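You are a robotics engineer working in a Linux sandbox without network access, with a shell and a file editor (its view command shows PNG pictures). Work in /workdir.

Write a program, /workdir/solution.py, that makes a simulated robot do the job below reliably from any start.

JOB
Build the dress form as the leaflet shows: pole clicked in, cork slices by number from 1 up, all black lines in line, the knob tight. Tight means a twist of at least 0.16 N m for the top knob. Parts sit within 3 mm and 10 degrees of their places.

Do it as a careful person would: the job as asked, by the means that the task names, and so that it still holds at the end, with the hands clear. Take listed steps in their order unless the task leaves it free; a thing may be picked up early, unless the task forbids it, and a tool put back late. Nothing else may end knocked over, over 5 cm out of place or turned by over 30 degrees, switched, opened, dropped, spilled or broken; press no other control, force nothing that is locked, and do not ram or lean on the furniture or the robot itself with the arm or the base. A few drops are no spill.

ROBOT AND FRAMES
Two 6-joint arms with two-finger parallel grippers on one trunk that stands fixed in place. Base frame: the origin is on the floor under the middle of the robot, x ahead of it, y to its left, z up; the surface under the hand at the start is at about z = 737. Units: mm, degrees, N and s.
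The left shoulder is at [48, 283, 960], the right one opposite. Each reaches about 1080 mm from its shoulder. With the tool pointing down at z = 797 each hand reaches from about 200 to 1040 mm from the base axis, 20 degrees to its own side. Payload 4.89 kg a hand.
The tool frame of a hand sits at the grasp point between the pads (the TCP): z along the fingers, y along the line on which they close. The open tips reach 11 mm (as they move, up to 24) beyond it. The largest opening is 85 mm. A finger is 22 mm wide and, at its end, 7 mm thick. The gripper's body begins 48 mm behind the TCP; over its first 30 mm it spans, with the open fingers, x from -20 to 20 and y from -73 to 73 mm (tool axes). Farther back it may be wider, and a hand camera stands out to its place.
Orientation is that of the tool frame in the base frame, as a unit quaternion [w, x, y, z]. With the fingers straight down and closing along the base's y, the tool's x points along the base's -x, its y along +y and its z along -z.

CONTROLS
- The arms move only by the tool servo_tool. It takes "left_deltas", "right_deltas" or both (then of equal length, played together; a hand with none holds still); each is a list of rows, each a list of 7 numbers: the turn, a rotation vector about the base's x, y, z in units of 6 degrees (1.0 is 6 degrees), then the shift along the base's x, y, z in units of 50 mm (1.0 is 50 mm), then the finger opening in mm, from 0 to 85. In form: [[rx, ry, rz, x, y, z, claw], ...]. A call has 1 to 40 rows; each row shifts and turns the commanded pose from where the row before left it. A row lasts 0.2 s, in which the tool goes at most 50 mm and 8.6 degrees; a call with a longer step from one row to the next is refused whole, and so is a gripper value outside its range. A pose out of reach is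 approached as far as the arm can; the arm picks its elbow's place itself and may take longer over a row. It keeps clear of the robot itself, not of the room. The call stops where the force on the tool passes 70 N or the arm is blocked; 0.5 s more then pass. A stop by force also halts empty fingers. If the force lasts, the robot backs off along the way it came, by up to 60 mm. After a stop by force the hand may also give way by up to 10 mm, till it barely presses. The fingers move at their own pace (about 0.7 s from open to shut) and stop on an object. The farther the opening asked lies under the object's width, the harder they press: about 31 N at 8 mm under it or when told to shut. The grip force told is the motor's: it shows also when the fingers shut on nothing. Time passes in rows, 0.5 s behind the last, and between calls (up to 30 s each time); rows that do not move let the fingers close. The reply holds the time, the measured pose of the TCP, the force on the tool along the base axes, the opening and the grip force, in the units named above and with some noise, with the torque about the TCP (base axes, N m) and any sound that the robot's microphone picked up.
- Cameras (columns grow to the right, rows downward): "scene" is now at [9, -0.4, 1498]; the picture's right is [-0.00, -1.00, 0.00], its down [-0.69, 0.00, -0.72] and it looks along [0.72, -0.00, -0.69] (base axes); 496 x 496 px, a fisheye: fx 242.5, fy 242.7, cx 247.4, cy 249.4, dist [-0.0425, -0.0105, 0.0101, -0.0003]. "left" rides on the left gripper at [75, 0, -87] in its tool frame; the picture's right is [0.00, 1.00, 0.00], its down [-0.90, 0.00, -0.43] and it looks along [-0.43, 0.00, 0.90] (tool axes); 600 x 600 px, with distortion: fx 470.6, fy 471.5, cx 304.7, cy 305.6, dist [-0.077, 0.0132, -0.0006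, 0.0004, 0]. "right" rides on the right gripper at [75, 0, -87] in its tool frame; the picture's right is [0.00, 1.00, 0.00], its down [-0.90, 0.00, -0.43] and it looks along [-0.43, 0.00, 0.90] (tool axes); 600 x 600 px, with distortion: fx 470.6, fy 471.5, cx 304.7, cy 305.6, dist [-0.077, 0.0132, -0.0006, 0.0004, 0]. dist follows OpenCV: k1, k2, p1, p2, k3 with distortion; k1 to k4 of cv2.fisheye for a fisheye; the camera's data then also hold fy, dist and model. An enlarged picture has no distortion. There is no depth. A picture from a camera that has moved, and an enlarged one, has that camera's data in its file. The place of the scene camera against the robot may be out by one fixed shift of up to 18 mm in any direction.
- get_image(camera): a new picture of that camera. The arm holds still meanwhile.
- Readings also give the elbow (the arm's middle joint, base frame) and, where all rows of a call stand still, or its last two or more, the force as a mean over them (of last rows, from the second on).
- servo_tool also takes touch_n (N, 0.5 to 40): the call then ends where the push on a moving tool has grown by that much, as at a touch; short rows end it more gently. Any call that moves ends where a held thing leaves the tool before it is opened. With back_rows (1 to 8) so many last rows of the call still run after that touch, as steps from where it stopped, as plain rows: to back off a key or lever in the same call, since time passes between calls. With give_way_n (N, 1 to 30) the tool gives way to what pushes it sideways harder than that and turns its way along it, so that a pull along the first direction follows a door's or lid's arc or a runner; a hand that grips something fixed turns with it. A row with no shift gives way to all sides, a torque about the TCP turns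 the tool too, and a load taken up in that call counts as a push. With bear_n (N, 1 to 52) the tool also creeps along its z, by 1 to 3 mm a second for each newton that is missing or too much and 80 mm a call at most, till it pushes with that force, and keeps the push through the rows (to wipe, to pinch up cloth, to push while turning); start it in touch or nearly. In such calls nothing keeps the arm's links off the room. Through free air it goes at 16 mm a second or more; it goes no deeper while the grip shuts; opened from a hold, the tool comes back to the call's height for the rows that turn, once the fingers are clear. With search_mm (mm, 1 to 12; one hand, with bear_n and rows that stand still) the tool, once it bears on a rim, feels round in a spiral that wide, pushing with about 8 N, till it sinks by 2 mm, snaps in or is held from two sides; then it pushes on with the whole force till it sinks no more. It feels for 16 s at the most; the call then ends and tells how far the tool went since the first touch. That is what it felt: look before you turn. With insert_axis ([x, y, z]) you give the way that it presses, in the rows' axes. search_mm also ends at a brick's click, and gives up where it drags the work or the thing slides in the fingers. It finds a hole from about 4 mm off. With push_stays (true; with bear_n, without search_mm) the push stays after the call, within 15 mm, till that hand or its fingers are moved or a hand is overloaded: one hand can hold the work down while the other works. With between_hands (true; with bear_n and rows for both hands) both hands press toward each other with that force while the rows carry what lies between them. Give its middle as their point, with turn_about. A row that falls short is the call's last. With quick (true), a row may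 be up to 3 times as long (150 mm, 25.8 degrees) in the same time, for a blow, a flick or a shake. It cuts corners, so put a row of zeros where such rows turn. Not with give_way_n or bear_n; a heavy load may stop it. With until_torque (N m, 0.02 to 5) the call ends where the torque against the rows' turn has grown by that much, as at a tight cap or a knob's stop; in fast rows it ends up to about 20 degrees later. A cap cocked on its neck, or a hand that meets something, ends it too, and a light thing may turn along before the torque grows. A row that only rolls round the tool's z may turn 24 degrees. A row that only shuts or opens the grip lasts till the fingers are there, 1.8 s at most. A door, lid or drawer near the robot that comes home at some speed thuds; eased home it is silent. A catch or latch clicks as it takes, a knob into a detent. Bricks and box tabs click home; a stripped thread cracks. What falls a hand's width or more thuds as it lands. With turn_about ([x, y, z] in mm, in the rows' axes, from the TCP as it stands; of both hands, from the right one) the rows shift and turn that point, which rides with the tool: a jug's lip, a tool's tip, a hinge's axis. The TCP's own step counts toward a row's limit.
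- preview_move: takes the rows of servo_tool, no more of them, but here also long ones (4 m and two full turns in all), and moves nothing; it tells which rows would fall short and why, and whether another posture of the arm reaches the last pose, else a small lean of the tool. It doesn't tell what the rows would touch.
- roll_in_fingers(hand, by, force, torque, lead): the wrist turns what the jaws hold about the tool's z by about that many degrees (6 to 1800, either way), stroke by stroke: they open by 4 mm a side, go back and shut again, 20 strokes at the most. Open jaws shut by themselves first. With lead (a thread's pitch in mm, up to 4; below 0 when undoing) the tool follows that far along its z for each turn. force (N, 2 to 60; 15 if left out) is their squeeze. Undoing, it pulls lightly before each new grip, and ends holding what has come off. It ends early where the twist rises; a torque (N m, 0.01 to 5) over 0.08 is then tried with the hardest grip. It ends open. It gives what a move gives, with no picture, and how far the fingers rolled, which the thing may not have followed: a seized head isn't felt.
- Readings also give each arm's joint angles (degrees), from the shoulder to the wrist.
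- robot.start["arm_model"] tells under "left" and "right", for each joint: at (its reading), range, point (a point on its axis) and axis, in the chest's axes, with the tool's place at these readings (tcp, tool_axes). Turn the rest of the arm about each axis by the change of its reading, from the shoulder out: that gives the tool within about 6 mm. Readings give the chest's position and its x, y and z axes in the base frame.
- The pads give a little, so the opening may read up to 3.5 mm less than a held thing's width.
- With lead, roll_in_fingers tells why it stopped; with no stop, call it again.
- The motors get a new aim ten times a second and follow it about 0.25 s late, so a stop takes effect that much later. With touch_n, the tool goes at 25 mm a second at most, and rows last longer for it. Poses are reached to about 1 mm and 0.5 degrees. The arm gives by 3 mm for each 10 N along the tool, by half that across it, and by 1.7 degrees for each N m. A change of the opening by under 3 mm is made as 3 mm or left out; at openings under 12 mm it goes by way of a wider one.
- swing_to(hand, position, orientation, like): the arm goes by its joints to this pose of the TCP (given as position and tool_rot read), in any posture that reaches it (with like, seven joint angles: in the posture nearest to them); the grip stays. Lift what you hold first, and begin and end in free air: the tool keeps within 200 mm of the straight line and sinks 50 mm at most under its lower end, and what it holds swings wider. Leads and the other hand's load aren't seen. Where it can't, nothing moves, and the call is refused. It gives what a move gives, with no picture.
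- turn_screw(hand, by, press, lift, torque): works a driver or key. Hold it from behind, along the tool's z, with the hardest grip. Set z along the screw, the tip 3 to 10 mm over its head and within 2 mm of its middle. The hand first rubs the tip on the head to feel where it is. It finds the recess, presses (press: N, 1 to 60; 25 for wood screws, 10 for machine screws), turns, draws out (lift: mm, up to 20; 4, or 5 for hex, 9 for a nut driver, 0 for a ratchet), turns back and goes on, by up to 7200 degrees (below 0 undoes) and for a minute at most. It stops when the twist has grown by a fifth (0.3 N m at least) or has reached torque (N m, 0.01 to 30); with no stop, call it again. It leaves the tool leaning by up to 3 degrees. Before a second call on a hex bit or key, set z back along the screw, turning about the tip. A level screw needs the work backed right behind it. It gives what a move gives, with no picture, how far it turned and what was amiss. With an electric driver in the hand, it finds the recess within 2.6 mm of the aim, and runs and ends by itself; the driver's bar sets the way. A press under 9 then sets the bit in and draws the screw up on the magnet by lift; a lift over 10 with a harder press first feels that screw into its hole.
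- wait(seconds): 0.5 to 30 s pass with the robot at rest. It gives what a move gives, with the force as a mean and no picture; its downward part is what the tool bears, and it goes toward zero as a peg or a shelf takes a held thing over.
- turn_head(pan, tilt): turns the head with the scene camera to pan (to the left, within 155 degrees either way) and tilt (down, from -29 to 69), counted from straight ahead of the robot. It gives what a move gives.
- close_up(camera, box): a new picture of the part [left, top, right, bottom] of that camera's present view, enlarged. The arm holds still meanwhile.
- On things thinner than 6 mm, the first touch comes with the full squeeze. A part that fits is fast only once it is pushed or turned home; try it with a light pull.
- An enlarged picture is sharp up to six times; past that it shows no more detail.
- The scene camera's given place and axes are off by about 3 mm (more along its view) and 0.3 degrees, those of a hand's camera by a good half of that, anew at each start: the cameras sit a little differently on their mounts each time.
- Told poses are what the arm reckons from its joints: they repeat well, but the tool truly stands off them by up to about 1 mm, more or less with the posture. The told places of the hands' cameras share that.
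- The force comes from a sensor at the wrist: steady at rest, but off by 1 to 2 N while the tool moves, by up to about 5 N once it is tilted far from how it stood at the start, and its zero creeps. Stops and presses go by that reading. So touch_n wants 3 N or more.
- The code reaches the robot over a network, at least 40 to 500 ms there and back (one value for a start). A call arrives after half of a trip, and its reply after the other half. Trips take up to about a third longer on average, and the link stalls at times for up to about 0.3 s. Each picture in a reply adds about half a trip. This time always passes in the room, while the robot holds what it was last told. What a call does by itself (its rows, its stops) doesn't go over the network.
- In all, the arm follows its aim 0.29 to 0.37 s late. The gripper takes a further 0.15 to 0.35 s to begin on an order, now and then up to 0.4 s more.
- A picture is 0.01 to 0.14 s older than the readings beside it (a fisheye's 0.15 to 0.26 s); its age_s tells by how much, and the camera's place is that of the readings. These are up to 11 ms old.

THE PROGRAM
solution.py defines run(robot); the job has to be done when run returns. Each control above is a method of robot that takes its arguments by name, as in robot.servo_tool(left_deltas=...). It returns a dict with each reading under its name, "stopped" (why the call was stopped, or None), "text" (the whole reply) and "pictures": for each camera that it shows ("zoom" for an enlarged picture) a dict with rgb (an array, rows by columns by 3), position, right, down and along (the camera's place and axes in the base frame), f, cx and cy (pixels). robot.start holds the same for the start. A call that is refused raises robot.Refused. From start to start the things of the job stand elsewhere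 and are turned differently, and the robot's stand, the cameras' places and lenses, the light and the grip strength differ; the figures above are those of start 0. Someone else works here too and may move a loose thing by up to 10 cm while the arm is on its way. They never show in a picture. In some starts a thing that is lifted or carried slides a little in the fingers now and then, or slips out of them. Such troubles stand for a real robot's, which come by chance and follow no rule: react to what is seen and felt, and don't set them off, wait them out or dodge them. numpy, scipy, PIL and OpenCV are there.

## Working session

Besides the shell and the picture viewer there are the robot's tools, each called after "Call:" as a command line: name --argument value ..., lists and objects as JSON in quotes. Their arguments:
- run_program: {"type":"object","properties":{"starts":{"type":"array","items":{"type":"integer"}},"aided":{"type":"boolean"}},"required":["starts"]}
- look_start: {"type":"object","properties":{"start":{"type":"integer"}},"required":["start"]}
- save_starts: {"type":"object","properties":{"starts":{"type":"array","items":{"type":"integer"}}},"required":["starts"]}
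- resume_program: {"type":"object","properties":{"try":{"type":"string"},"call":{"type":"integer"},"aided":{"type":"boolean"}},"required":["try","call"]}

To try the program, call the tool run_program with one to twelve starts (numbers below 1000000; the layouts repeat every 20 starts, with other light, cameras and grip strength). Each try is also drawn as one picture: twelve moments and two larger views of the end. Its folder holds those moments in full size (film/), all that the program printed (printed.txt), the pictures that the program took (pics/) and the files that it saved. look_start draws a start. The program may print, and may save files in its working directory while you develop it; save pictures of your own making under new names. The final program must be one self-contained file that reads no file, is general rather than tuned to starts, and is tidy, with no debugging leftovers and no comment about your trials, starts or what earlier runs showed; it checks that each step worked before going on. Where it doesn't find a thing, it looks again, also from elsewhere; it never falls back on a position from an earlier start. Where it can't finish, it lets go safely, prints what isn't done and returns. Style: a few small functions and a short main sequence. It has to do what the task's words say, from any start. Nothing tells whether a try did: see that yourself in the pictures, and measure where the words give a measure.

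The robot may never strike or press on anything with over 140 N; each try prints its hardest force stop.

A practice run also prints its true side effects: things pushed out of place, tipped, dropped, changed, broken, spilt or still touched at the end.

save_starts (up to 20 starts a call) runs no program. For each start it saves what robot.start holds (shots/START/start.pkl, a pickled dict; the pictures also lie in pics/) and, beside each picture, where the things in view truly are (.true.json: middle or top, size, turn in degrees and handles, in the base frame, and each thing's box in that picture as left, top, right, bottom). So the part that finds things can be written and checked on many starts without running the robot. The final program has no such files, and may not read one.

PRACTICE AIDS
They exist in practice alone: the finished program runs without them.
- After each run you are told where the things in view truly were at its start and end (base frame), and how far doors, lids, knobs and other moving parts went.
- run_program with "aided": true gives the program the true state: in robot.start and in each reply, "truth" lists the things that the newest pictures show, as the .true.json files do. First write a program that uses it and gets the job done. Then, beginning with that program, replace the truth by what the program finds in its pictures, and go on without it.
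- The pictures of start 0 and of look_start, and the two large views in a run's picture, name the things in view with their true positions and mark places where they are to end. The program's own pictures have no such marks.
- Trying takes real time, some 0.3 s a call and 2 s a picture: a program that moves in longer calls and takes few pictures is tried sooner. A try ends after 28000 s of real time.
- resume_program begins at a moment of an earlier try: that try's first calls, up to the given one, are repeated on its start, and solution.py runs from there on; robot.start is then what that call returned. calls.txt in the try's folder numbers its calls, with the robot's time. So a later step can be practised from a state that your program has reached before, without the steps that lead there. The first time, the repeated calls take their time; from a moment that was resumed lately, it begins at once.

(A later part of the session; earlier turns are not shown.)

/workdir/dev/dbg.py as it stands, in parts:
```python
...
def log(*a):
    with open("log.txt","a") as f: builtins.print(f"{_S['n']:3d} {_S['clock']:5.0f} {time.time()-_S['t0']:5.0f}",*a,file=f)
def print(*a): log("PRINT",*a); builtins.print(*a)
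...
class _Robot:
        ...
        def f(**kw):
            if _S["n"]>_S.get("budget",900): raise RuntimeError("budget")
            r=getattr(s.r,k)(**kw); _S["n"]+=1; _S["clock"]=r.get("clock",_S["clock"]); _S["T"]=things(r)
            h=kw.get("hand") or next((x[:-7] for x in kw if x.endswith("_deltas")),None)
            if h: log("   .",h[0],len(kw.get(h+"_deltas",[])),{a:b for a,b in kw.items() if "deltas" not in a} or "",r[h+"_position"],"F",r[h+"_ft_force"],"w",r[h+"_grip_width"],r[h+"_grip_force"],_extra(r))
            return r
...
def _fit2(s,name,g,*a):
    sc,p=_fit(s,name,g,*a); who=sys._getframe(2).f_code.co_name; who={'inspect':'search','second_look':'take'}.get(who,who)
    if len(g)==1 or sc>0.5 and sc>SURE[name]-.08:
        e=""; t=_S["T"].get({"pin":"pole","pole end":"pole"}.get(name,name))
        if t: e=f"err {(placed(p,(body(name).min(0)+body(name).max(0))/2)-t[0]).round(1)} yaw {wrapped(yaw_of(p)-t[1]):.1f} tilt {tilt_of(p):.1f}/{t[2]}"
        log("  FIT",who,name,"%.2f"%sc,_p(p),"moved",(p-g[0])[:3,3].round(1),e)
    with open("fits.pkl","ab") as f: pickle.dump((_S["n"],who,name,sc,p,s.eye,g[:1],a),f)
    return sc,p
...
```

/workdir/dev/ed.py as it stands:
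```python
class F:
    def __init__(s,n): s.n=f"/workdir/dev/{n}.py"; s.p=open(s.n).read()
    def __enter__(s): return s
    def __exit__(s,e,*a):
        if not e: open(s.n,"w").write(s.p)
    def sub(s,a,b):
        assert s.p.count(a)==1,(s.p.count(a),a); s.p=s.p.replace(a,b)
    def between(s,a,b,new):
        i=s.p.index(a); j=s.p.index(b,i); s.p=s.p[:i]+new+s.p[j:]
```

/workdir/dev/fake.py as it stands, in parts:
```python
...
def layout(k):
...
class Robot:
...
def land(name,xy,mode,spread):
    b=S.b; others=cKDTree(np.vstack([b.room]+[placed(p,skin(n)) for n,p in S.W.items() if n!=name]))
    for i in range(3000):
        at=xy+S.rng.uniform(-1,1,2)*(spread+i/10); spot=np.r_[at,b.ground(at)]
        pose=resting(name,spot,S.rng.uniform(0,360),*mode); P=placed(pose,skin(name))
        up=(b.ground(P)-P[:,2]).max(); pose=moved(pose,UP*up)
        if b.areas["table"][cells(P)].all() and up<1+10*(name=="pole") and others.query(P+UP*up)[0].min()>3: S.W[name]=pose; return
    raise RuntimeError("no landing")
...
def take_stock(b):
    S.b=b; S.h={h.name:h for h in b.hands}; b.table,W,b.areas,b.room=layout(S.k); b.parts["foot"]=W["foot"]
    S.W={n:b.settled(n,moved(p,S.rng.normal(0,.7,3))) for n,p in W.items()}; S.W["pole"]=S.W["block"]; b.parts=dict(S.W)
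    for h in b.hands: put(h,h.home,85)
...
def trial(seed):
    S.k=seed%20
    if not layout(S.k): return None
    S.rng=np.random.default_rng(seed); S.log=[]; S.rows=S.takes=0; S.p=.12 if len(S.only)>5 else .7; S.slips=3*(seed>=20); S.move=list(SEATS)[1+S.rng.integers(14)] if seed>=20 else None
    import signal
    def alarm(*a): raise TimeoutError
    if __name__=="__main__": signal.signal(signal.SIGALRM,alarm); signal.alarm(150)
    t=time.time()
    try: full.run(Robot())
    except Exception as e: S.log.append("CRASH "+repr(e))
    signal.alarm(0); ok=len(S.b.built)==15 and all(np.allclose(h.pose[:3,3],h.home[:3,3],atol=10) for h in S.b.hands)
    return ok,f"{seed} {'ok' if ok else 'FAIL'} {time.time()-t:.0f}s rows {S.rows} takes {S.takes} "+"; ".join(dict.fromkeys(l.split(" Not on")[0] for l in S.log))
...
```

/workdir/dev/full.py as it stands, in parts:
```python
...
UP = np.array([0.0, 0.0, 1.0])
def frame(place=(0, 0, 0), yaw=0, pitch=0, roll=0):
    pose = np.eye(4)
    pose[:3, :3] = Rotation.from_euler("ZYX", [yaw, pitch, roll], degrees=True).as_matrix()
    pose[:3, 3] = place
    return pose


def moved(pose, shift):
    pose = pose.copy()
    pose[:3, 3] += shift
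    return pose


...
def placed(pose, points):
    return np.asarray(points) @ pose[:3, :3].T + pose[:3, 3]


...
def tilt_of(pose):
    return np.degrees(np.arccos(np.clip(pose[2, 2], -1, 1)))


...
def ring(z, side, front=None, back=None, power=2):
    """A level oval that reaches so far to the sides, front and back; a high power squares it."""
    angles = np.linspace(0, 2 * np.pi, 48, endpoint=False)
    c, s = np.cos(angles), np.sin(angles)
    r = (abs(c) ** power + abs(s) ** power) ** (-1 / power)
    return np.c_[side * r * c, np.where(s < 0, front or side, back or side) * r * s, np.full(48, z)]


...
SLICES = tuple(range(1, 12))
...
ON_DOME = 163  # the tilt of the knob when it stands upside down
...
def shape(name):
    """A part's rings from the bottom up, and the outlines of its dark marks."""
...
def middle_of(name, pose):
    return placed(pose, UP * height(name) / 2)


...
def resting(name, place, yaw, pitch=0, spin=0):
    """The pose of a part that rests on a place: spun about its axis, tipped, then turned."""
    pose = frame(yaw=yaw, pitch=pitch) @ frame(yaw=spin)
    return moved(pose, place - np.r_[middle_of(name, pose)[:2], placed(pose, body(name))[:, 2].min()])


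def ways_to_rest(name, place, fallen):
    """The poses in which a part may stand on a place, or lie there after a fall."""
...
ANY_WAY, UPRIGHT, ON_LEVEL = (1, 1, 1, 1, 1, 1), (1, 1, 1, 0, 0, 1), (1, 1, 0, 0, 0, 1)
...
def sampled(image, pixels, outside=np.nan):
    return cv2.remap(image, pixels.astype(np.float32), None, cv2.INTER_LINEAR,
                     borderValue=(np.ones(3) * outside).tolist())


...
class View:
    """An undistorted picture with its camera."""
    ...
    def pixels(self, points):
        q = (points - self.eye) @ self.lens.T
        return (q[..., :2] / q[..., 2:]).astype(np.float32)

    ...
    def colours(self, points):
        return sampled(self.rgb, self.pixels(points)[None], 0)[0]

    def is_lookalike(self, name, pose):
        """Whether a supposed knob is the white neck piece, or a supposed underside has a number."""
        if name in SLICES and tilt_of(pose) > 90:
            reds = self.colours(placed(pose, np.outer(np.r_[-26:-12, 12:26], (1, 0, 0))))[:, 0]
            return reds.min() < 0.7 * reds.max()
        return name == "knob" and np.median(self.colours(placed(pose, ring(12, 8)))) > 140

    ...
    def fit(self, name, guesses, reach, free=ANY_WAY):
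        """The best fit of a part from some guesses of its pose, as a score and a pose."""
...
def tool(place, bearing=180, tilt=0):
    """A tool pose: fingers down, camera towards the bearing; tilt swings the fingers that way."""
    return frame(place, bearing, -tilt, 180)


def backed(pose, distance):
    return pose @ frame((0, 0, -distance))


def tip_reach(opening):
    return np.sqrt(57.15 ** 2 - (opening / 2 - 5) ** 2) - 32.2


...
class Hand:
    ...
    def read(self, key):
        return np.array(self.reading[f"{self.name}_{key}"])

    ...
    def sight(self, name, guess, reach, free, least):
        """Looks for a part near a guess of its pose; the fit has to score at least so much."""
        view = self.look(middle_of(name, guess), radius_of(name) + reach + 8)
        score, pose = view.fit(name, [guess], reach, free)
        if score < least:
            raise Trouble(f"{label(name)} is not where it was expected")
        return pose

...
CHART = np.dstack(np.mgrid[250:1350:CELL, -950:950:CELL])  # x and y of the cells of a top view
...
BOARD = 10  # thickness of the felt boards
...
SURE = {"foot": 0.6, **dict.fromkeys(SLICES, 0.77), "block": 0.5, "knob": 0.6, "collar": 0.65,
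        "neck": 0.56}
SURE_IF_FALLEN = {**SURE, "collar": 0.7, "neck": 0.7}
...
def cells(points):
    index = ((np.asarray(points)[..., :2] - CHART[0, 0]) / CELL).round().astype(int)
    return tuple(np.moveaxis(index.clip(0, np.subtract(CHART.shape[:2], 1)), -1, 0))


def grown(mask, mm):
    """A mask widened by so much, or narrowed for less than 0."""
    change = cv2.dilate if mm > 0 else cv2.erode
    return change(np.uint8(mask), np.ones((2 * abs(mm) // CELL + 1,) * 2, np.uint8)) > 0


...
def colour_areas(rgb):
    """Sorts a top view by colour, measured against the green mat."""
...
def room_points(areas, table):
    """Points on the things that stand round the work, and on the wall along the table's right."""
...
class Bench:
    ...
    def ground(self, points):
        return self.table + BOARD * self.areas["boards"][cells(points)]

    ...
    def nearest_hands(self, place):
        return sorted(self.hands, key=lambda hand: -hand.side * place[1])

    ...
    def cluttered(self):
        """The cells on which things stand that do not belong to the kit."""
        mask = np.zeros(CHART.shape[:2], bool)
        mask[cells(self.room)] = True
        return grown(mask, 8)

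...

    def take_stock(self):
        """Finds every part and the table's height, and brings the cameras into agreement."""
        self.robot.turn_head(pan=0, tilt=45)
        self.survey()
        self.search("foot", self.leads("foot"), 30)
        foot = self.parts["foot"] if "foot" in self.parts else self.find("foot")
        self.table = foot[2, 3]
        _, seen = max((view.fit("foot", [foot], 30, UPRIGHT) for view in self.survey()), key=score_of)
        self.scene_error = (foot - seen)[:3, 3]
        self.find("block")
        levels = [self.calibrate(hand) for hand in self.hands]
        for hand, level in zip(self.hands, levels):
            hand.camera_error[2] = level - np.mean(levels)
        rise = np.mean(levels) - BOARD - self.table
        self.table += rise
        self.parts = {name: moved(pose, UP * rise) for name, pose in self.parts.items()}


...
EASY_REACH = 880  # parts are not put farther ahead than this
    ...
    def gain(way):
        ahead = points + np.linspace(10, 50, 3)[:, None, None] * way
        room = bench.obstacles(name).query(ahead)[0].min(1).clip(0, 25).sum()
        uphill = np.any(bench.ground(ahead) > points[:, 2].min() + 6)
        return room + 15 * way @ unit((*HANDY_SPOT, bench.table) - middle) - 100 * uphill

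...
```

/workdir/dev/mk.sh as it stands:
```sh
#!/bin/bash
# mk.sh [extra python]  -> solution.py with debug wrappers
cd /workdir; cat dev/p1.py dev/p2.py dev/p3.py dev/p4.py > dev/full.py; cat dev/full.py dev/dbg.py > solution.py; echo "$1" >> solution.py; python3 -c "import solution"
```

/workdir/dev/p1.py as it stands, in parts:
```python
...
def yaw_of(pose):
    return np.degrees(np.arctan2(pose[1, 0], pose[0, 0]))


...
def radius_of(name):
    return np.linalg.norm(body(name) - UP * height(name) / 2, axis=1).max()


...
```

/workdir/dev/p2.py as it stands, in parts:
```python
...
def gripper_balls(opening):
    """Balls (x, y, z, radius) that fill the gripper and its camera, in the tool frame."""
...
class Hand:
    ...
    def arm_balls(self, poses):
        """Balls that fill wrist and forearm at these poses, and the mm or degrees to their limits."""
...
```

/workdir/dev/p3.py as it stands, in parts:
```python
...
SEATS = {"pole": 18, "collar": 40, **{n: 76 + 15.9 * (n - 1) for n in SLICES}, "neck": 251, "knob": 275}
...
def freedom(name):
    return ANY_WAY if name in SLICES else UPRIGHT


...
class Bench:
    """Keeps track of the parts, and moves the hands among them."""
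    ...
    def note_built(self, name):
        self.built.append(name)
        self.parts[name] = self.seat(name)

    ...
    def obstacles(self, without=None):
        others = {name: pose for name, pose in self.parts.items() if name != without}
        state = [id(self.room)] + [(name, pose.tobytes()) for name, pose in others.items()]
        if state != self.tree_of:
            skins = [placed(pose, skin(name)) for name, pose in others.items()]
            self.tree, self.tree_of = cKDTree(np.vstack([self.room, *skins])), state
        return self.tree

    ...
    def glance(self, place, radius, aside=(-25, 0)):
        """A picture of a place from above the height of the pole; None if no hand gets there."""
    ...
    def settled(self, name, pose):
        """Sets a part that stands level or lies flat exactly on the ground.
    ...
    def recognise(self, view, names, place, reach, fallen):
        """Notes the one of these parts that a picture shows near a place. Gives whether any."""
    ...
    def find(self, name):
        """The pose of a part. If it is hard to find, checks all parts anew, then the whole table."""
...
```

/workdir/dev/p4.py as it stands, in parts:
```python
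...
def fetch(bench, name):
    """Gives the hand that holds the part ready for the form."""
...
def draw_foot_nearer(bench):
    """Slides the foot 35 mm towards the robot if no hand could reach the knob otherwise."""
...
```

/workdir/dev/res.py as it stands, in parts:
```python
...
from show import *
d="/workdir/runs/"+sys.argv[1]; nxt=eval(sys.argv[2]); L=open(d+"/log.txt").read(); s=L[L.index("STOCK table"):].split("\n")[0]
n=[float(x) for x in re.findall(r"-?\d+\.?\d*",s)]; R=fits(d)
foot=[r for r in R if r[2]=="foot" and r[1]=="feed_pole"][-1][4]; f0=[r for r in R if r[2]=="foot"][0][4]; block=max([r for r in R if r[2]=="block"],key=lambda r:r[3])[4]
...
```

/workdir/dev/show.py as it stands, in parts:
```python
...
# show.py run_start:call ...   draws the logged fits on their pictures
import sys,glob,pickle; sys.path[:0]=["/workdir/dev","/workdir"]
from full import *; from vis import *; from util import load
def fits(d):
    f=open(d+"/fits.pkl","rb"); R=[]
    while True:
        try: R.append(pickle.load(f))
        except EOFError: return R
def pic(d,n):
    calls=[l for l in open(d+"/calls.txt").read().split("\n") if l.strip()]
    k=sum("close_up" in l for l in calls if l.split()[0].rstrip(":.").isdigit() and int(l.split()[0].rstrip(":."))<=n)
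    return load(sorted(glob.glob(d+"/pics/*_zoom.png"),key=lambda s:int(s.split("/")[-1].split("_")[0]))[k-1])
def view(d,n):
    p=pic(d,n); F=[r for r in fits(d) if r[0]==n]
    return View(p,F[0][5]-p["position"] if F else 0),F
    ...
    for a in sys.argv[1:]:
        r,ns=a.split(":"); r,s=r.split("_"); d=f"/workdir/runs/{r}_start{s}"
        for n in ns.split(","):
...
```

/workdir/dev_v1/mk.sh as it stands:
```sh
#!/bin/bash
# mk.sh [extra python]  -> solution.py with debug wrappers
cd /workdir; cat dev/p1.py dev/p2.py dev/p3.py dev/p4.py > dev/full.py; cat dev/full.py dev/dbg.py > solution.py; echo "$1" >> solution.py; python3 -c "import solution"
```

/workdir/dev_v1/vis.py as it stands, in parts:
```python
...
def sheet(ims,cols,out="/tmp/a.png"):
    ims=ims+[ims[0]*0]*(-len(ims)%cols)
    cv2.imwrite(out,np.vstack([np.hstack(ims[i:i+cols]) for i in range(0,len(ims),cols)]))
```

```bash
cd /workdir; for s in 42 44 46 48 49 50 51; do echo == $s; grep -v "FIT\|!!\|PRINT\|THREAD\|SCREW" runs/021_start$s/log.txt | grep -B2 "left the tool" | sed 's/(.* hand): the held thing left the tool; the commanded pose is now the measured one/LEFT/; s/F \[.*\] w/w/' | cut -c1-130; done; for s in 44 46; do echo == $s; awk '/MOUNT knob/{f=1} f' runs/021_start$s/log.txt | grep -v "   \. \|SURVEY\|!!" | awk '!($4=="FIT" && $7<0.56)' | cut -c1-170 | head -14; done
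```

```text
== 42
164   372   518    . l 1  [612.5, 193.4, 768.9] w 48.8 36.6 
165   373   519    . l 2  [612.4, 193.4, 813.6] w 48.8 36.9 
166   376   522    . l 10  [614.1, 118.8, 1000.8] w 9.6 1.9 stopped in row 5 LEFT
--
267   564   674    . r 2  [670.1, -269.0, 813.7] w 51.6 36.6 
267   564   674 SET_DOWN right:7 [0. 0. 0.]
268   569   678    . r 28  [692.3, -262.4, 818.9] w 10.4 1.5 stopped in row 19 LEFT
== 44
369   836   888    . r 1  [768.7, -383.7, 789.7] w 26.7 38.9 
370   838   889    . r 2  [769.1, -383.9, 834.2] w 26.7 38.9 
371   840   891    . r 10  [766.7, -177.5, 981.8] w 0.0 30.3 heard: thud | stopped in row 6 LEFT
== 46
151   359   508    . r 1  [580.0, -255.4, 779.1] w 54.2 31.6 
152   361   509    . r 2  [580.2, -255.2, 824.4] w 54.2 31.6 
153   363   511    . r 21  [605.1, -211.9, 880.0] w 0.0 22.7 stopped in row 5 LEFT
--
353   781   862    . r 1  [660.7, -344.1, 782.5] w 26.9 31.7 
354   783   863    . r 2  [660.9, -343.7, 827.8] w 26.9 31.9 
355   785   865    . r 10  [715.4, -177.7, 953.6] w 0.0 19.8 heard: thud | stopped in row 5 LEFT
== 48
166   389   521    . l 2  [912.7, 234.2, 815.4] w 57.4 35.9 
166   389   521 SET_DOWN left:2 [0. 0. 0.]
167   391   523    . l 6  [877.2, 227.4, 809.6] w 32.5 1.9 stopped in row 6 LEFT
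== 49
177   390   535    . r 1  [486.5, -190.2, 779.2] w 53.9 32.2 
178   391   536    . r 2  [486.5, -190.5, 824.4] w 53.5 31.8 
179   393   539    . r 22  [513.3, -150.4, 878.3] w 5.2 1.6 stopped in row 6 LEFT
== 50
115   266   426    . r 2  [622.3, -218.4, 812.0] w 57.6 37.6 
115   266   426 SET_DOWN right:1 [0. 0. 0.]
116   272   432    . r 23  [630.7, -228.9, 808.4] w 32.0 2.1 stopped in row 23 LEFT
== 51
270   539   662    . l 7 {'touch_n': 7} [669.7, 215.9, 774.9] w 75.9 0.0 
271   541   663    . l 1  [669.7, 216.1, 775.1] w 56.7 34.9 
272   542   665    . l 2  [669.8, 216.3, 819.5] w 45.3 0.0 stopped in row 2 LEFT
== 44
363   820   876 MOUNT knob
363   820   876 TAKE knob right [ 765.8 -381.8  789.6] [180.   0. 180.] w27/45
366   829   883   FIT take knob 0.89 [ 768.3 -383.7  761.8] [0.4 0.  0. ] moved [ 2.4 -1.9  0.6] 
370   838   889 SCREW_ON right:knob
371   840   891 PRINT Trouble with the knob: it slipped out of the fingers.
375   843   897 SEARCH knob
377   848   900   FIT search knob 0.61 [ 994.  -109.6  762.6] [-133.4   90.     0. ] moved [36.   8.4 -2.1] 
400   885   931 SEARCH knob
402   890   934   FIT search knob 0.60 [ 993.4 -109.7  764.3] [-134.9   90.     0. ] moved [35.4  8.3 -0.5] 
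421   917   958 SEARCH knob
423   922   962   FIT search knob 0.61 [ 993.6 -109.7  764. ] [-135.3   90.     0. ] moved [35.6  8.3 -0.7] 
441   952   986 SEARCH knob
544  1179  1157   FIT search knob 0.57 [888.5 555.7 765.9] [-166.   90.    0.] moved [-9.5 65.7  1.1] 
560  1214  1182   FIT search knob 0.59 [847.6 592.1 777.8] [135.1  17.  180. ] moved [ 57.6 -17.9  26.5] 
== 46
347   766   851 MOUNT knob
347   766   851 TAKE knob right [ 658.1 -344.2  782.5] [180.   0. 180.] w27/45
350   775   857   FIT take knob 0.84 [ 660.4 -343.4  755.3] [-0.2  0.   0. ] moved [2.3 0.8 1.2] 
354   783   863 SCREW_ON right:knob
355   785   865 PRINT Trouble with the knob: it slipped out of the fingers.
359   788   870 SEARCH knob
361   792   873   FIT search knob 0.61 [ 817.3 -271.5  757.3] [1.1 0.  0. ] moved [-14.7   6.5   3.1] 
361   792   873 TAKE knob right [ 817.3 -271.5  782.5] [180.   0. 180.] w27/45
363   795   875   FIT take knob 0.69 [ 817.9 -272.   757.6] [1.8 0.  0. ] moved [ 0.6 -0.5  3.4] 
367   803   881 SCREW_ON right:knob
370   806   885   FIT screw_on neck 0.77 [763.9   8.5 996.6] [-89.7   0.    0. ] moved [0.5 0.  1.4] 
372   809   888 LOWER right:knob 1026.6041419277649
374   812   893   -> lower 2.1
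377   838   950 PRINT Trouble with the knob: it slipped out of the fingers.
```

```bash
cd /workdir; ls runs/021_start44/film | tail -4; python3 -c "
from PIL import Image
im=Image.open('runs/021_start44/film.png'); print(im.size); w,h=im.size; im=im.crop((0,int(h*.55),w,h)); im.thumbnail((1400,1400)); im.save('/tmp/a.png')"
```

```text
08_792s.png
09_928s.png
10_1091s.png
11_1263s.png
(1280, 1000)
```

View /tmp/a.png

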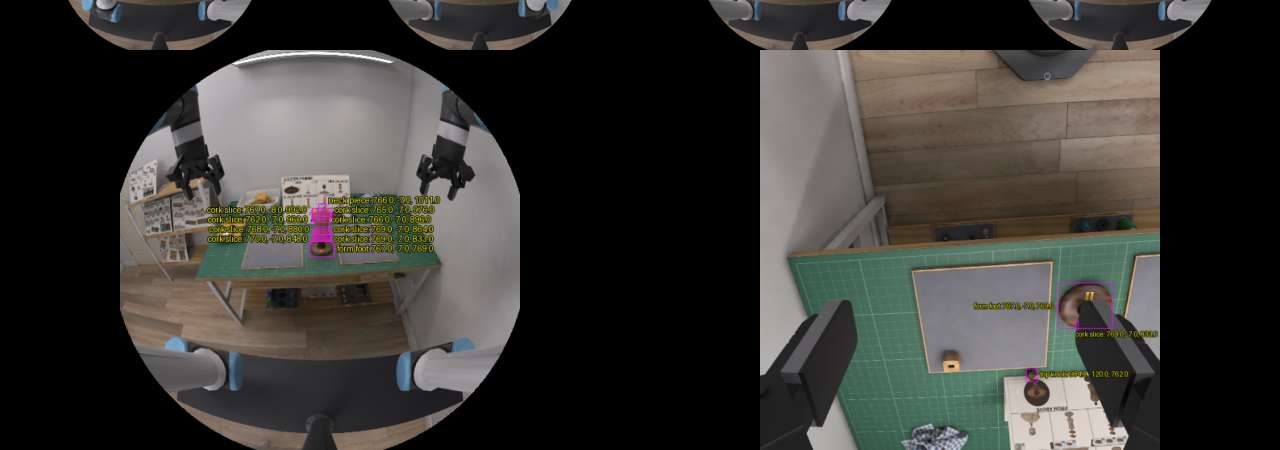

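```bash
cd /workdir; awk '$1>=363 && $1<=378' runs/021_start46/log.txt | grep -v '!!\|SURVEY' | cut -c1-330; python3 dev/show.py 021_46:361,363,369 021_44:377
```

```text
363   795   875   FIT take knob 0.69 [ 817.9 -272.   757.6] [1.8 0.  0. ] moved [ 0.6 -0.5  3.4] 
364   796   876    . r 2  [817.9, -272.3, 828.1] F [-0.8, 0.0, 0.8] w 45.2 0.0 
365   799   877    . r 8 {'touch_n': 7} [818.2, -272.5, 782.3] F [-0.4, 0.3, 0.9] w 45.2 0.1 
366   801   879    . r 1  [818.2, -272.5, 782.4] F [-0.3, -0.2, 0.8] w 26.5 31.5 
367   803   881    . r 2  [818.1, -273.0, 826.7] F [-0.5, -0.1, 0.2] w 26.5 32.0 
367   803   881 SCREW_ON right:knob
368   806   884    . r 9  [762.4, -31.4, 1064.6] F [-0.2, -0.3, 0.7] w 26.5 31.5 
369   806   884   FIT check_load knob 0.49 [ 765.5  -31.  1039.8] [ 0.  -0.   0.2] moved [ 3.4 -0.2  0. ] 
370   806   885   FIT screw_on neck 0.77 [763.9   8.5 996.6] [-89.7   0.    0. ] moved [0.5 0.  1.4] 
371   807   886    . r 2  [760.8, 8.4, 1064.9] F [-0.4, -0.1, 0.6] w 26.5 31.6 
372   809   888    . r 2  [760.7, 8.5, 1062.2] F [-0.7, 0.2, 0.5] w 26.5 32.0 
372   809   888 LOWER right:knob 1026.6041419277649
373   810   889    . r 2  [760.7, 8.5, 1062.1] F [-0.8, 0.5, 0.6] w 26.5 32.4 
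374   812   893    . r 3 {'touch_n': 6} [760.8, 8.2, 1053.5] F [-0.7, -0.3, 1.9] w 26.5 32.2 stopped in row 3 (right hand): the force on the tool changed by as much as was asked; the commanded pose now lies on the row's line, as far along as the tool got
374   812   893   -> lower 2.1
375   834   938    . r 0 {'hand': 'right', 'by': 1800, 'lead': 1, 'torque': 0.25} [760.8, 8.0, 1054.3] F [-0.4, 1.0, 1.0] w 0.0 25.8 heard: thud, thud, thud, thud | fingers rolled: 130.0 | strokes: 2 | stopped: the grip shut on nothing
376   836   947    . r 0 {'hand': 'right', 'by': -1800, 'lead': -1} [760.8, 8.0, 1054.3] F [-0.9, 0.8, 0.6] w 0.0 26.0 fingers rolled: 0.0 | strokes: 0 | stopped: the jaws are shut, and hold nothing
377   838   950    . r 1  [760.8, 8.0, 1054.3] F [-0.5, 1.1, 0.9] w 0.0 26.2 
377   838   950 PRINT Trouble with the knob: it slipped out of the fingers.
378   841   954    . r 13  [400.1, -300.3, 1299.3] F [0.0, 0.4, 0.2] w 0.0 25.7 
```

View /tmp/a.png

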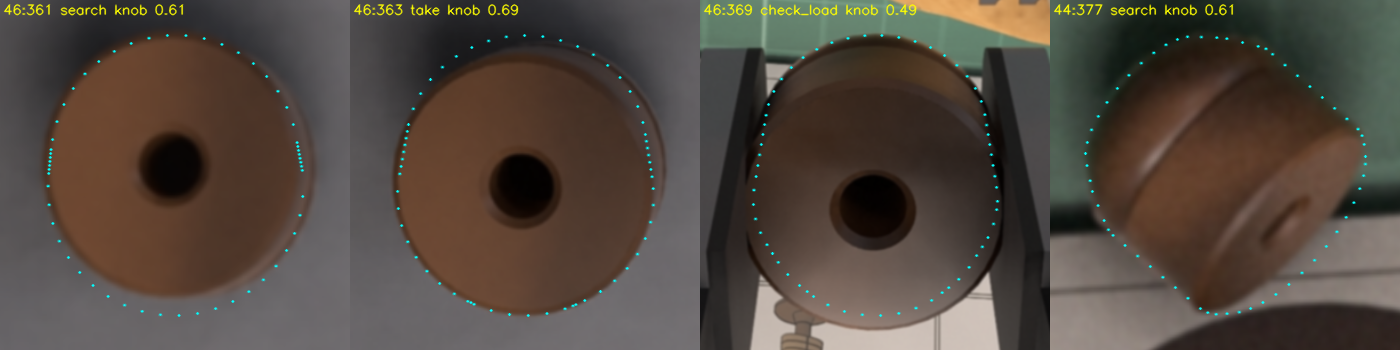

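```bash
cd /workdir; cat > /tmp/s.py <<'EOF'
import sys; sys.path[:0]=["/workdir/dev"]
import full
from show import *
import glob,warnings,re; warnings.simplefilter("ignore")
def dark(v,p):
    c=v.colours(placed(p,np.vstack([ring(22,r) for r in (1,2.5,4,5.5,7)])))[:,0]
    return round(float(np.percentile(c,3)/np.percentile(c,75)),2)
S=[]
for d in sorted(glob.glob("/workdir/runs/01[3-8]_start*")+glob.glob("/workdir/runs/021_start*")):
    try: R=fits(d)
    except Exception: continue
    seen=set()
    for r in R:
        if r[2]=="knob" and r[3]>0.65 and tilt_of(r[4])<20 and r[1] not in seen and (r[1]!="search" or r[0]<120):
            seen.add(r[1]); v,F=view(d,r[0])
            if not v.is_lookalike("knob",r[4]): S.append((dark(v,r[4]),r[1],d[-11:],r[0]))
print(len(S),sorted(S)[:6])
for r,ns in (("021_start46",(361,363,369)),("018_start23",(483,493,576,775,891))):
    for n in ns:
        v,F=view("/workdir/runs/"+r,n); p=F[0][4]; place=np.r_[middle_of("knob",p)[:2],754 if "46" in r else 744]
        if n==369: print(n,dark(v,p)); continue
        out=[]
        for free in (UPRIGHT,ANY_WAY):
            sc,q=v.fit("knob",[resting("knob",place,y,t) for y,t in [(0,180)]+[(y,163) for y in range(0,360,45)]],30,free); out+=[round(float(sc),2),round(tilt_of(q)),middle_of("knob",q).round().tolist()]
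        print(n,dark(v,p),out)
def room(d):
    R=fits(d); L=open(d+"/log.txt").read(); s=L[L.index("STOCK table"):].split("\n")[0]; k=[float(x) for x in re.findall(r"-?\d+\.?\d*",s)]
    n=[r[0] for r in R if r[1]=="take_stock"][0]; V=[View(pic(d,i),np.array(k[1:4])) for i in (n-2,n-1,n)]
    G=np.dstack([CHART,np.full(CHART.shape[:2],k[0]+10)]); A=colour_areas(np.max([sampled(v.rgb,v.pixels(G),0) for v in V],0)); return k[0],room_points(A,k[0])
ims=[]
for r,n,xy in (("021_start44",377,(984,-120)),("018_start31",430,(861,-124))):
    d="/workdir/runs/"+r; t,P=room(d); v,F=view(d,n); im=np.uint8(v.rgb[...,::-1]).copy()
    Q=P[(abs(P[:,1]-xy[1])<40)&(P[:,0]<xy[0]+40)]; Q=Q[:len(Q)//3]; print(r,"front x",Q[:,0].min()); Q[:,2]=t
    for u in v.pixels(Q): cv2.circle(im,(int(u[0]),int(u[1])),3,(0,0,255),-1)
    ims.append(cv2.resize(im,(450,450)))
sheet(ims,2)
EOF
python3 /tmp/s.py
```

```text
90 [(0.31, 'check_load', '/014_start8', 389), (0.31, 'check_load', '014_start16', 388), (0.31, 'check_load', '021_start45', 355), (0.31, 'check_load', '021_start48', 405), (0.31, 'check_load', '021_start49', 400), (0.32, 'check_load', '014_start17', 382)]
361 0.09 [0.54, 163, [818.0, -270.0, 758.0], 0.54, 166, [817.0, -272.0, 766.0]]
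363 0.04 [0.61, 163, [818.0, -271.0, 765.0], 0.62, 163, [817.0, -271.0, 767.0]]
369 0.06
483 0.07 [0.79, 163, [701.0, -316.0, 757.0], 0.81, 163, [701.0, -316.0, 757.0]]
493 0.06 [0.68, 163, [692.0, -266.0, 757.0], 0.77, 163, [694.0, -265.0, 755.0]]
576 0.06 [0.71, 163, [693.0, -266.0, 755.0], 0.75, 163, [694.0, -266.0, 753.0]]
775 0.08 [0.73, 163, [693.0, -266.0, 756.0], 0.74, 162, [695.0, -266.0, 753.0]]
891 0.09 [0.68, 163, [692.0, -266.0, 756.0], 0.77, 163, [694.0, -265.0, 756.0]]
021_start44 front x 986.0
018_start31 front x 874.0
```

View /tmp/a.png

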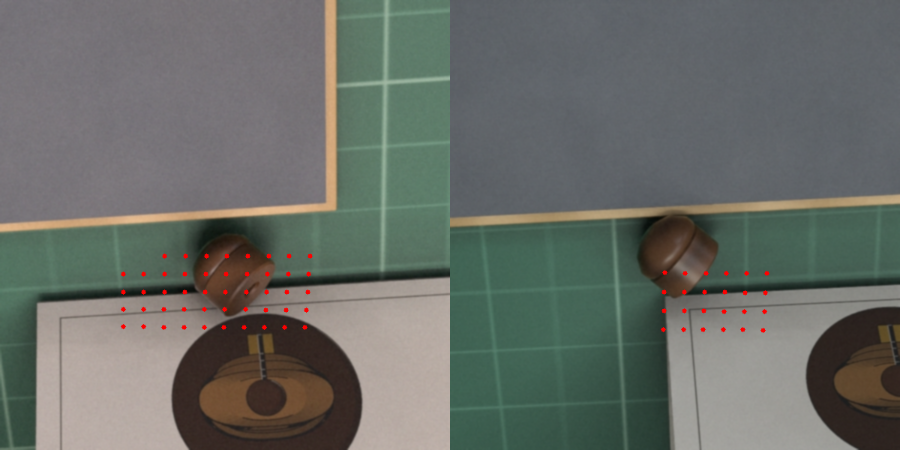

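```bash
cd /workdir/dev; cat > /tmp/e.py <<'EOF'
from ed import F
with F("p1") as f:
    f.sub('''    elif fallen:
        turns = product(range(0, 360 if name == "knob" else 180, 20), [90])
    elif name == "knob":
        turns = [(0, 0), *product(range(0, 360, 45), [ON_DOME])]
    else:
        turns = product(range(0, 180, 30))
''','''    elif name != "knob":
        turns = product(range(0, 180, 20 if fallen else 30), [90 * fallen])
    elif fallen:
        turns = [*product(range(0, 360, 24), [90]), *product(range(0, 360, 40), [ON_DOME])]
    else:
        turns = [(0, 0)]
''')
    f.between('''    def is_lookalike''','''    def lying_pole''','''    def is_lookalike(self, name, pose):
        """Whether the outline deceives: a number shows on a supposed underside, a supposed knob
        is the white neck piece, or the knob's hole tells that it is the other way up."""
        tilt, middle = tilt_of(pose), middle_of(name, pose)
        if name in SLICES and tilt > 90:
            reds = self.colours(placed(pose, np.outer(np.r_[-26:-12, 12:26], (1, 0, 0))))[:, 0]
            return reds.min() < 0.7 * reds.max()
        if name != "knob":
            return False
        reds = self.colours(middle + np.vstack([ring(10, radius) for radius in (1, 3, 5, 7, 8)]))[:, 0]
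        hole = np.percentile(reds, 3) < 0.17 * np.percentile(reds, 75)
        white = np.median(self.colours(middle + ring(0, 8))) > 140
        return white or (tilt < 45 if hole else tilt > 135)

''')
with F("p2") as f:
    f.sub("        if score < least:\n","        if score < least or view.is_lookalike(name, pose):\n")
with F("p3") as f:
    f.between('''# The score of a fit from which''','''def freedom''','''

def sure_score(name, pose):
    """The score of a fit from which a part counts as found; higher if only its outline shows."""
    if name in SLICES:
        return 0.77
    if name == "knob":
        return 0.45 if tilt_of(pose) > 135 else 0.58
    if tilt_of(pose) > 45:
        return 0.7
    return {"foot": 0.6, "block": 0.5, "collar": 0.65, "neck": 0.56}[name]


''')
    f.sub('(score > (SURE_IF_FALLEN if fallen else SURE)[name]','(score > sure_score(name, pose)')
    f.sub('for name in (*SURE, "pole") if name not in known]','for name in THINGS if name not in known]')
    f.sub('''"neck": 251, "knob": 275}
''','''"neck": 251, "knob": 275}
THINGS = "foot", *SLICES, "block", "knob", "collar", "neck", "pole"  # the pole comes in the block
''')
    f.sub('''seen = hand.sight(name, self.parts[name], 15, UPRIGHT, SURE[name])''','''seen = hand.sight(name, self.parts[name], 15, UPRIGHT, 0.77)''')
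    f.sub('''def room_points(areas, table):''','''def room_points(areas, table, eye):''')
    f.sub('''        points += [np.c_[xy, table''','''        xy = eye[:2] + (xy - eye[:2]) * (eye[2] - table) / (eye[2] - table - BOARD)
        points += [np.c_[xy, table''')
    f.sub("room_points(self.areas, self.table)","room_points(self.areas, self.table, self.eye)")
    f.sub('''                and not self.cluttered()[cells(middle)] and not view''','''                and not grown(self.cluttered(), -10)[cells(middle)] and not view''')
with F("p4") as f:
    f.sub("SURE[name] - 0.06","sure_score(name, pose) - 0.06")
    f.between('''    for bearing in sorted(range(0, 360, 20), key=lambda bearing: -gain''','''            end = moved(start, 60 * way)''','''    for bearing in sorted(range(0, 360, 10), key=lambda bearing: -gain(frame(yaw=bearing)[:3, 0])):
        way = frame(yaw=bearing)[:3, 0]
        goal = middle + 60 * way
        if goal[0] > max(middle[0] + 3, EASY_REACH) or not grown(bench.areas["table"], -30)[cells(goal)]:
            continue
        behind = middle + way * (((points - middle) @ way).min() - 22)
        behind[2] = max(bench.ground(behind), bench.ground(middle)) + 21
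        stances = (90, 0), (270, 0), (90, 40), (270, 40), (0, 40)
        for rise, (turn, tilt), hand in product((0, 8), stances, bench.nearest_hands(middle)):
            pads = tool(behind + UP * (rise - 5 * (tilt == 0)), bearing + turn, tilt)
            start = backed(pads, tip_reach(0) - 11)
''')
with F("fake") as f:
    f.sub("b.table,W,b.areas,b.room=layout(S.k);","b.table,W,b.areas,_=layout(S.k); b.room=room_points(b.areas,b.table,np.array([9,0,1498.]));")
    f.sub("def land(name,xy,mode,spread):\n","""def land(name,xy,mode,spread):
    if os.environ.get("GAP") and spread==40:
        b=S.b; R=b.room[b.room[:,2]<b.table+15]; y=S.W["foot"][1,3]-S.rng.uniform(0,200)*(1 if name=="knob" else -1); R=R[np.argsort(abs(R[:,1]-y)+.2*abs(R[:,0]-S.W["foot"][0,3]-220))[:12]]
        S.W[name]=resting(name,np.array([R[:,0].min()-17,y,b.table]),S.rng.uniform(0,360),90); S.slips=0; S.log.append(f"gap {R[:,0].min()-17:.0f} {y:.0f}"); return
""")
EOF
PYTHONPATH=. python3 /tmp/e.py; sed -i 's/sc>0.5 and sc>SURE\[name\]-.08/sc>sure_score(name,p)-.08/' dbg.py; cd ..; dev/mk.sh; grep -n "SURE" dev/full.py; cat > /tmp/s.py <<'EOF'
import sys; sys.path[:0]=["/workdir/dev"]
from show import *
import glob,warnings,re; warnings.simplefilter("ignore")
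S=[]
for d in sorted(glob.glob("/workdir/runs/01[3-8]_start*")+glob.glob("/workdir/runs/021_start*")):
    try: R=fits(d)
    except Exception: continue
    seen=set()
    for r in R:
        if r[2]=="knob" and r[3]>0.7 and tilt_of(r[4])<20 and r[1] not in seen and (r[1]!="search" or r[0]<120):
            seen.add(r[1]); v,F=view(d,r[0]); m=middle_of("knob",r[4])
            reds=v.colours(m+np.vstack([ring(10,x) for x in (1,3,5,7,8)]))[:,0]
            S.append((round(float(np.percentile(reds,3)/np.percentile(reds,75)),2),int(np.median(v.colours(m+ring(0,8)))),r[1],d[-11:],r[0]))
print(len(S),sorted(S)[:3],sorted(S,key=lambda s:-s[1])[:5])
for r,ns in (("021_start46",(361,363)),("018_start23",(483,493)),("021_start44",(377,402)),("018_start31",(430,436))):
    for n in ns:
        v,F=view("/workdir/runs/"+r,n); p=max(F,key=lambda f:f[3])[4]; place=middle_of("knob",p)-13*UP; out=[]
        for fallen in (False,True):
            sc,q=v.fit("knob",ways_to_rest("knob",place+(9,5,0),fallen),30,UPRIGHT); out+=[(round(float(sc),2),round(tilt_of(q)),bool(v.is_lookalike("knob",q)))]
        print(r,n,out)
EOF
python3 /tmp/s.py & GAP=1 ONLY="['knob']" timeout 500 python3 dev/fake.py "[21,22,23,25,27,28,29,34,36,37,39,44]" v; wait
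```

```text
90 [(0.11, 246, 'g', '013_start13', 46), (0.11, 248, 'search', '014_start13', 46), (0.25, 34, 'check_load', '021_start45', 355)] [(0.11, 248, 'search', '014_start13', 46), (0.11, 246, 'g', '013_start13', 46), (0.55, 83, 'g', '013_start17', 52), (0.51, 80, 'take', '014_start17', 358), (0.56, 80, 'search', '021_start48', 49)]
021_start46 361 [(0.61, 0, True), (0.54, 90, False)]
021_start46 363 [(0.69, 0, True), (0.63, 90, False)]
018_start23 483 [(0.64, 0, True), (0.65, 163, False)]
018_start23 493 [(0.48, 0, True), (0.76, 163, False)]
021_start44 377 [(0.37, 0, False), (0.61, 90, False)]
021_start44 402 [(0.43, 0, False), (0.61, 90, False)]
018_start31 430 [(0.44, 0, False), (0.74, 90, False)]
018_start31 436 [(0.45, 0, False), (0.7, 90, False)]
21 FAIL 31s rows 1850 takes 16 moved 4; gap 804 -127; slip knob (163,); Trouble with the knob: no hand can get at the knob.; Stopped because the knob could not be mounted.
22 FAIL 20s rows 1970 takes 18 moved 10; gap 885 -50; slip knob (163,); Trouble with the knob: no hand can get at the knob.; Stopped because the knob could not be mounted.
23 FAIL 21s rows 1851 takes 16 moved collar; gap 958 -143; slip knob (90,); Trouble with the knob: no hand can get at the knob.; Stopped because the knob could not be mounted.
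25 FAIL 27s rows 1861 takes 16 moved 7; gap 958 -81; slip knob (163,); Trouble with the knob: no hand can get at the knob.; Stopped because the knob could not be mounted.
27 FAIL 30s rows 1741 takes 15 moved collar; gap 950 -91; slip knob (0,); Trouble with the knob: no hand can get at the knob.; Stopped because the knob could not be mounted.
28 FAIL 30s rows 2303 takes 20 moved 9; gap 917 -135; slip knob (0,); Trouble with the knob: no hand can get at the knob.; Stopped because the knob could not be mounted.
29 FAIL 26s rows 1984 takes 17 push 2; moved knob; gap 820 -95; slip knob (163,); push knob; Trouble with the knob: no hand can get at the knob.; Stopped because the knob could not be mounted.
34 FAIL 34s rows 1845 takes 16 moved collar; gap 966 -105; slip knob (90,); Trouble with the knob: no hand can get at the knob.; Stopped because the knob could not be mounted.
36 ok 38s rows 2021 takes 20 moved 5; gap 885 -79; slip knob (163,)
37 ok 57s rows 2122 takes 20 push foot; moved 2; gap 982 -64; slip knob (163,)
39 FAIL 46s rows 1958 takes 16 moved knob; gap 852 20; slip knob (163,); push knob; Trouble with the knob: no hand can get at the knob.; Stopped because the knob could not be mounted.
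44 ok 12s rows 1644 takes 17 moved 9
3 of 12
```

```bash
cd /workdir/dev; cat > /tmp/e.py <<'EOF'
from ed import F
with F("p1") as f:
    f.between('''def ways_to_rest''','''# ---------------------------------------------------------------- fitting''','''def ways_to_rest(name, place, tilt):
    """The poses with this tilt in which a part may rest on a place; it may have had a fall."""
    if name in SLICES:
        yaws = dict.fromkeys((0, 180), range(0, 360, 15))
    elif name == "knob":
        yaws = {0: [0], 90: range(0, 360, 20), ON_DOME: range(0, 360, 30)}
    elif name in ("collar", "neck"):
        yaws = {0: range(0, 180, 30), 90: range(0, 180, 20)}
    else:
        yaws = {0: range(0, 360, 15) if name == "foot" else range(0, 180, 30)}
    return [resting(name, place, yaw, tilt) for yaw in yaws.get(tilt, [])]


''')
    f.sub('return white or (tilt < 45 if hole else tilt > 135)','return white or hole != (tilt > 135)')
    f.sub("tells that it is the other way up","tells that it rests another way")
with F("p3") as f:
    f.between('''    def recognise''','''            self.parts[name] = self.settled(name, pose)
        return name in self.parts''','''    def recognise(self, view, names, place, reach, tilt):
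        """Notes the one of these parts that a picture shows near a place. Gives whether any."""
        fits = [(*view.fit(name, guesses, reach, freedom(name)), name)
                for name in names if (guesses := ways_to_rest(name, place, tilt))]
        if not fits:
            return False
        score, pose, name = max(fits, key=score_of)
        middle = middle_of(name, pose)
        gaps = [np.linalg.norm(middle - middle_of(*part)) for part in self.parts.items()]
        if (score > sure_score(name, pose) and min(gaps, default=np.inf) > (30 if tilt == 180 else 14)
                and not grown(self.cluttered(), -10)[cells(middle)] and not view.is_lookalike(name, pose)):
''')
    f.between('''        may_fall = [''','''    def search''','''        view = self.glance(place, reach + max(radius_of(name), 47) + 8)
        for tilt in 0, 90, ON_DOME, 180:
            if not view or self.recognise(view, kin, place, reach, tilt):
                return

''')
with F("p4") as f:
    f.sub('''        stances = (90, 0), (270, 0), (90, 40), (270, 40), (0, 40)
        for rise, (turn, tilt), hand in product((0, 8), stances, bench.nearest_hands(middle)):
            pads = tool(behind + UP * (rise - 5 * (tilt == 0)), bearing + turn, tilt)
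''','''        for rise, tilt, turn, hand in product((0, 8), (0, 20, 40), (90, 270, 0), bench.nearest_hands(middle)):
            pads = tool(behind + UP * (rise - 5 * (tilt == 0)), bearing + turn, tilt)
''')
EOF
PYTHONPATH=. python3 /tmp/e.py; cd ..; dev/mk.sh; cat > dev/gap.py <<'EOF'
import sys; sys.path[:0]=["/workdir/dev"]
from fake import *
import warnings; warnings.simplefilter("ignore")
def one(seed):
    S.k=seed%20; S.rng=np.random.default_rng(seed); S.log=[]; S.rows=S.takes=0; S.p=0; S.slips=0; S.move=None
    b=Bench(Robot()); take_stock(b); name=os.environ.get("PART","knob"); draw_foot_nearer(b); b.find("foot")
    for n in list(SEATS)[:list(SEATS).index(name)]: b.note_built(n); S.W[n]=b.parts[n]
    os.environ["GAP"]="1"; land(name,0,0,40); del b.parts[name]; t=time.time(); y=S.W[name][1,3]-S.W["foot"][1,3]
    try: fetch(b,name); r="ok"
    except Trouble as e: r=str(e)
    return f"{seed} dy {y:.0f} {time.time()-t:.0f}s {r} takes {S.takes} {S.log} "+(str(middle_of(name,S.W[name]).round()) if r!="ok" else "")
if __name__=="__main__":
    from multiprocessing import Pool
    for r in Pool(2).imap(one,eval(sys.argv[1])): print(r,flush=True)
EOF
timeout 500 python3 dev/gap.py "range(20)"
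```

```text
0 dy -77 1s no hand can get at the knob takes 0 ['gap 909 -99'] [909. -99. 750.]
1 dy -7 2s no hand can get at the knob takes 0 ['gap 804 -124'] [ 804. -124.  758.]
2 dy -75 1s no hand can get at the knob takes 0 ['gap 885 -62'] [885. -62. 758.]
3 dy -51 1s ok takes 2 ['gap 958 -139'] 
4 dy -85 1s no hand can get at the knob takes 0 ['gap 982 -81'] [982. -81. 744.]
5 dy -75 1s no hand can get at the knob takes 0 ['gap 958 -35'] [958. -35. 754.]
6 dy -175 3s ok takes 3 ['gap 901 -160', 'push knob', 'push knob'] 
7 dy -19 1s no hand can get at the knob takes 0 ['gap 950 -99'] [950. -99. 759.]
8 dy -40 1s no hand can get at the knob takes 0 ['gap 917 -152'] [ 917. -152.  761.]
9 dy -172 2s no hand can get at the knob takes 0 ['gap 812 -116', 'push knob'] [834. -77. 751.]
10 dy -79 2s no hand can get at the knob takes 0 ['gap 796 -155'] [ 796. -155.  754.]
11 dy -163 1s no hand can get at the knob takes 0 ['gap 869 -103', 'push knob'] [869. -58. 758.]
12 dy -190 5s ok takes 2 ['gap 844 -35', 'push knob'] 
13 dy -6 1s no hand can get at the knob takes 0 ['gap 893 70'] [893.  70. 754.]
14 dy -3 1s no hand can get at the knob takes 0 ['gap 966 28'] [966.  28. 749.]
15 dy -59 1s no hand can get at the knob takes 0 ['gap 909 -11'] [909. -11. 749.]
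16 dy -53 1s no hand can get at the knob takes 0 ['gap 893 -61'] [893. -61. 750.]
17 dy -128 1s no hand can get at the knob takes 0 ['push foot', 'gap 982 -109'] [ 982. -109.  748.]
18 dy -81 1s no hand can get at the knob takes 0 ['gap 860 -50'] [860. -50. 755.]
19 dy -112 2s no hand can get at the knob takes 0 ['gap 852 32', 'push knob'] [868.  74. 752.]
```

```bash
cd /workdir; cat > /tmp/s.py <<'EOF'
import sys; sys.path[:0]=["/workdir/dev"]
from gap import *
for seed in (0,4,10,17):
    print(one(seed)[:12],end=" "); b=S.b; m=middle_of("knob",S.W["knob"]); print(m.round(),b.parts["foot"][:2,3].round(), b.ground(m)-b.table)
    h=b.hands[1]
    for bearing in (260,270):
      way=frame(yaw=bearing)[:3,0]
      for tilt in (0,20):
        behind=m-way*37; behind[2]=max(b.ground(behind),b.ground(m))+21
        start=backed(tool(behind+UP*(8-5*(tilt==0)),bearing+(270 if tilt==0 else 90),tilt),tip_reach(0)-11)
        for st in ([start] if tilt==0 else [start,backed(tool(behind+UP*8,bearing+270,-12),tip_reach(0)-11)]):
            arm,spare=h.arm_balls(st[None]); B=gripper_balls(0); C=np.vstack([arm[0,:,:3],placed(st,B[:,:3])]); R=np.r_[arm[0,:,3],B[:,3]]
            t=b.obstacles("knob"); g,i=t.query(C); k=(g-R).argmin()
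            print("  ",bearing,round(yaw_of(st)),round(180-tilt_of(st)),"spare",spare.round(),"gap",round((g-R)[k]),"ball",k if k<8 else B[k-8].round().tolist(),"at",(t.data[i[k]]-(0,0,b.table)).round().tolist())
EOF
python3 /tmp/s.py
```

```text
0 dy -77 1s  [909. -99. 750.] [753. -31.] 0.0
   260 170 0 spare [-6.] gap -8 ball [-36.0, 12.0, -100.0, 22.0] at [967.0, -55.0, 140.0]
   260 -10 20 spare [18.] gap -62 ball 1 at [745.0, -72.0, 235.0]
   260 170 12 spare [35.] gap -47 ball 1 at [760.0, -66.0, 245.0]
   270 180 0 spare [-4.] gap -8 ball 1 at [770.0, -62.0, 241.0]
   270 0 20 spare [8.] gap -48 ball 1 at [745.0, -72.0, 235.0]
   270 180 12 spare [45.] gap -45 ball 1 at [759.0, -74.0, 238.0]
4 dy -85 1s  [982. -81. 744.] [764.  -6.] 0.0
   260 170 0 spare [-6.] gap -11 ball [-36.0, 12.0, -100.0, 22.0] at [1031.0, -39.0, 128.0]
   260 -10 20 spare [-6.] gap -35 ball 1 at [780.0, -41.0, 235.0]
   260 170 12 spare [-6.] gap -1 ball 1 at [780.0, -41.0, 235.0]
   270 180 0 spare [-6.] gap -5 ball [-36.0, 12.0, -100.0, 22.0] at [1031.0, -30.0, 128.0]
   270 0 20 spare [-1.] gap -34 ball 1 at [776.0, -48.0, 235.0]
   270 180 12 spare [-6.] gap -4 ball 1 at [780.0, -41.0, 235.0]
10 dy -79 2s [ 796. -155.  754.] [576. -64.] 0.0
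   260 170 0 spare [64.] gap -11 ball [-36.0, 12.0, -100.0, 22.0] at [845.0, -111.0, 128.0]
   260 -10 20 spare [17.] gap -24 ball 1 at [610.0, -85.0, 232.0]
   260 170 12 spare [59.] gap -1 ball 1 at [615.0, -83.0, 235.0]
   270 180 0 spare [64.] gap -5 ball [-36.0, 12.0, -100.0, 22.0] at [845.0, -103.0, 128.0]
   270 0 20 spare [6.] gap -15 ball 1 at [604.0, -89.0, 226.0]
   270 180 12 spare [61.] gap 1 ball 1 at [615.0, -83.0, 235.0]
17 dy -128 1 [ 982. -109.  748.] [785.  31.] 0.0
   260 170 0 spare [-6.] gap -8 ball [-36.0, 12.0, -100.0, 22.0] at [1039.0, -63.0, 134.0]
   260 -10 20 spare [-2.] gap 0 ball 1 at [793.0, -14.0, 235.0]
   260 170 12 spare [-6.] gap 6 ball [-8.0, 4.0, 14.0, 4.0] at [1007.0, -71.0, 30.0]
   270 180 0 spare [-6.] gap 0 ball [-36.0, 12.0, -100.0, 22.0] at [1039.0, -63.0, 134.0]
   270 0 20 spare [6.] gap 11 ball 1 at [790.0, -15.0, 235.0]
   270 180 12 spare [-6.] gap 13 ball [-8.0, 4.0, 22.0, 4.0] at [1007.0, -71.0, 16.0]
```

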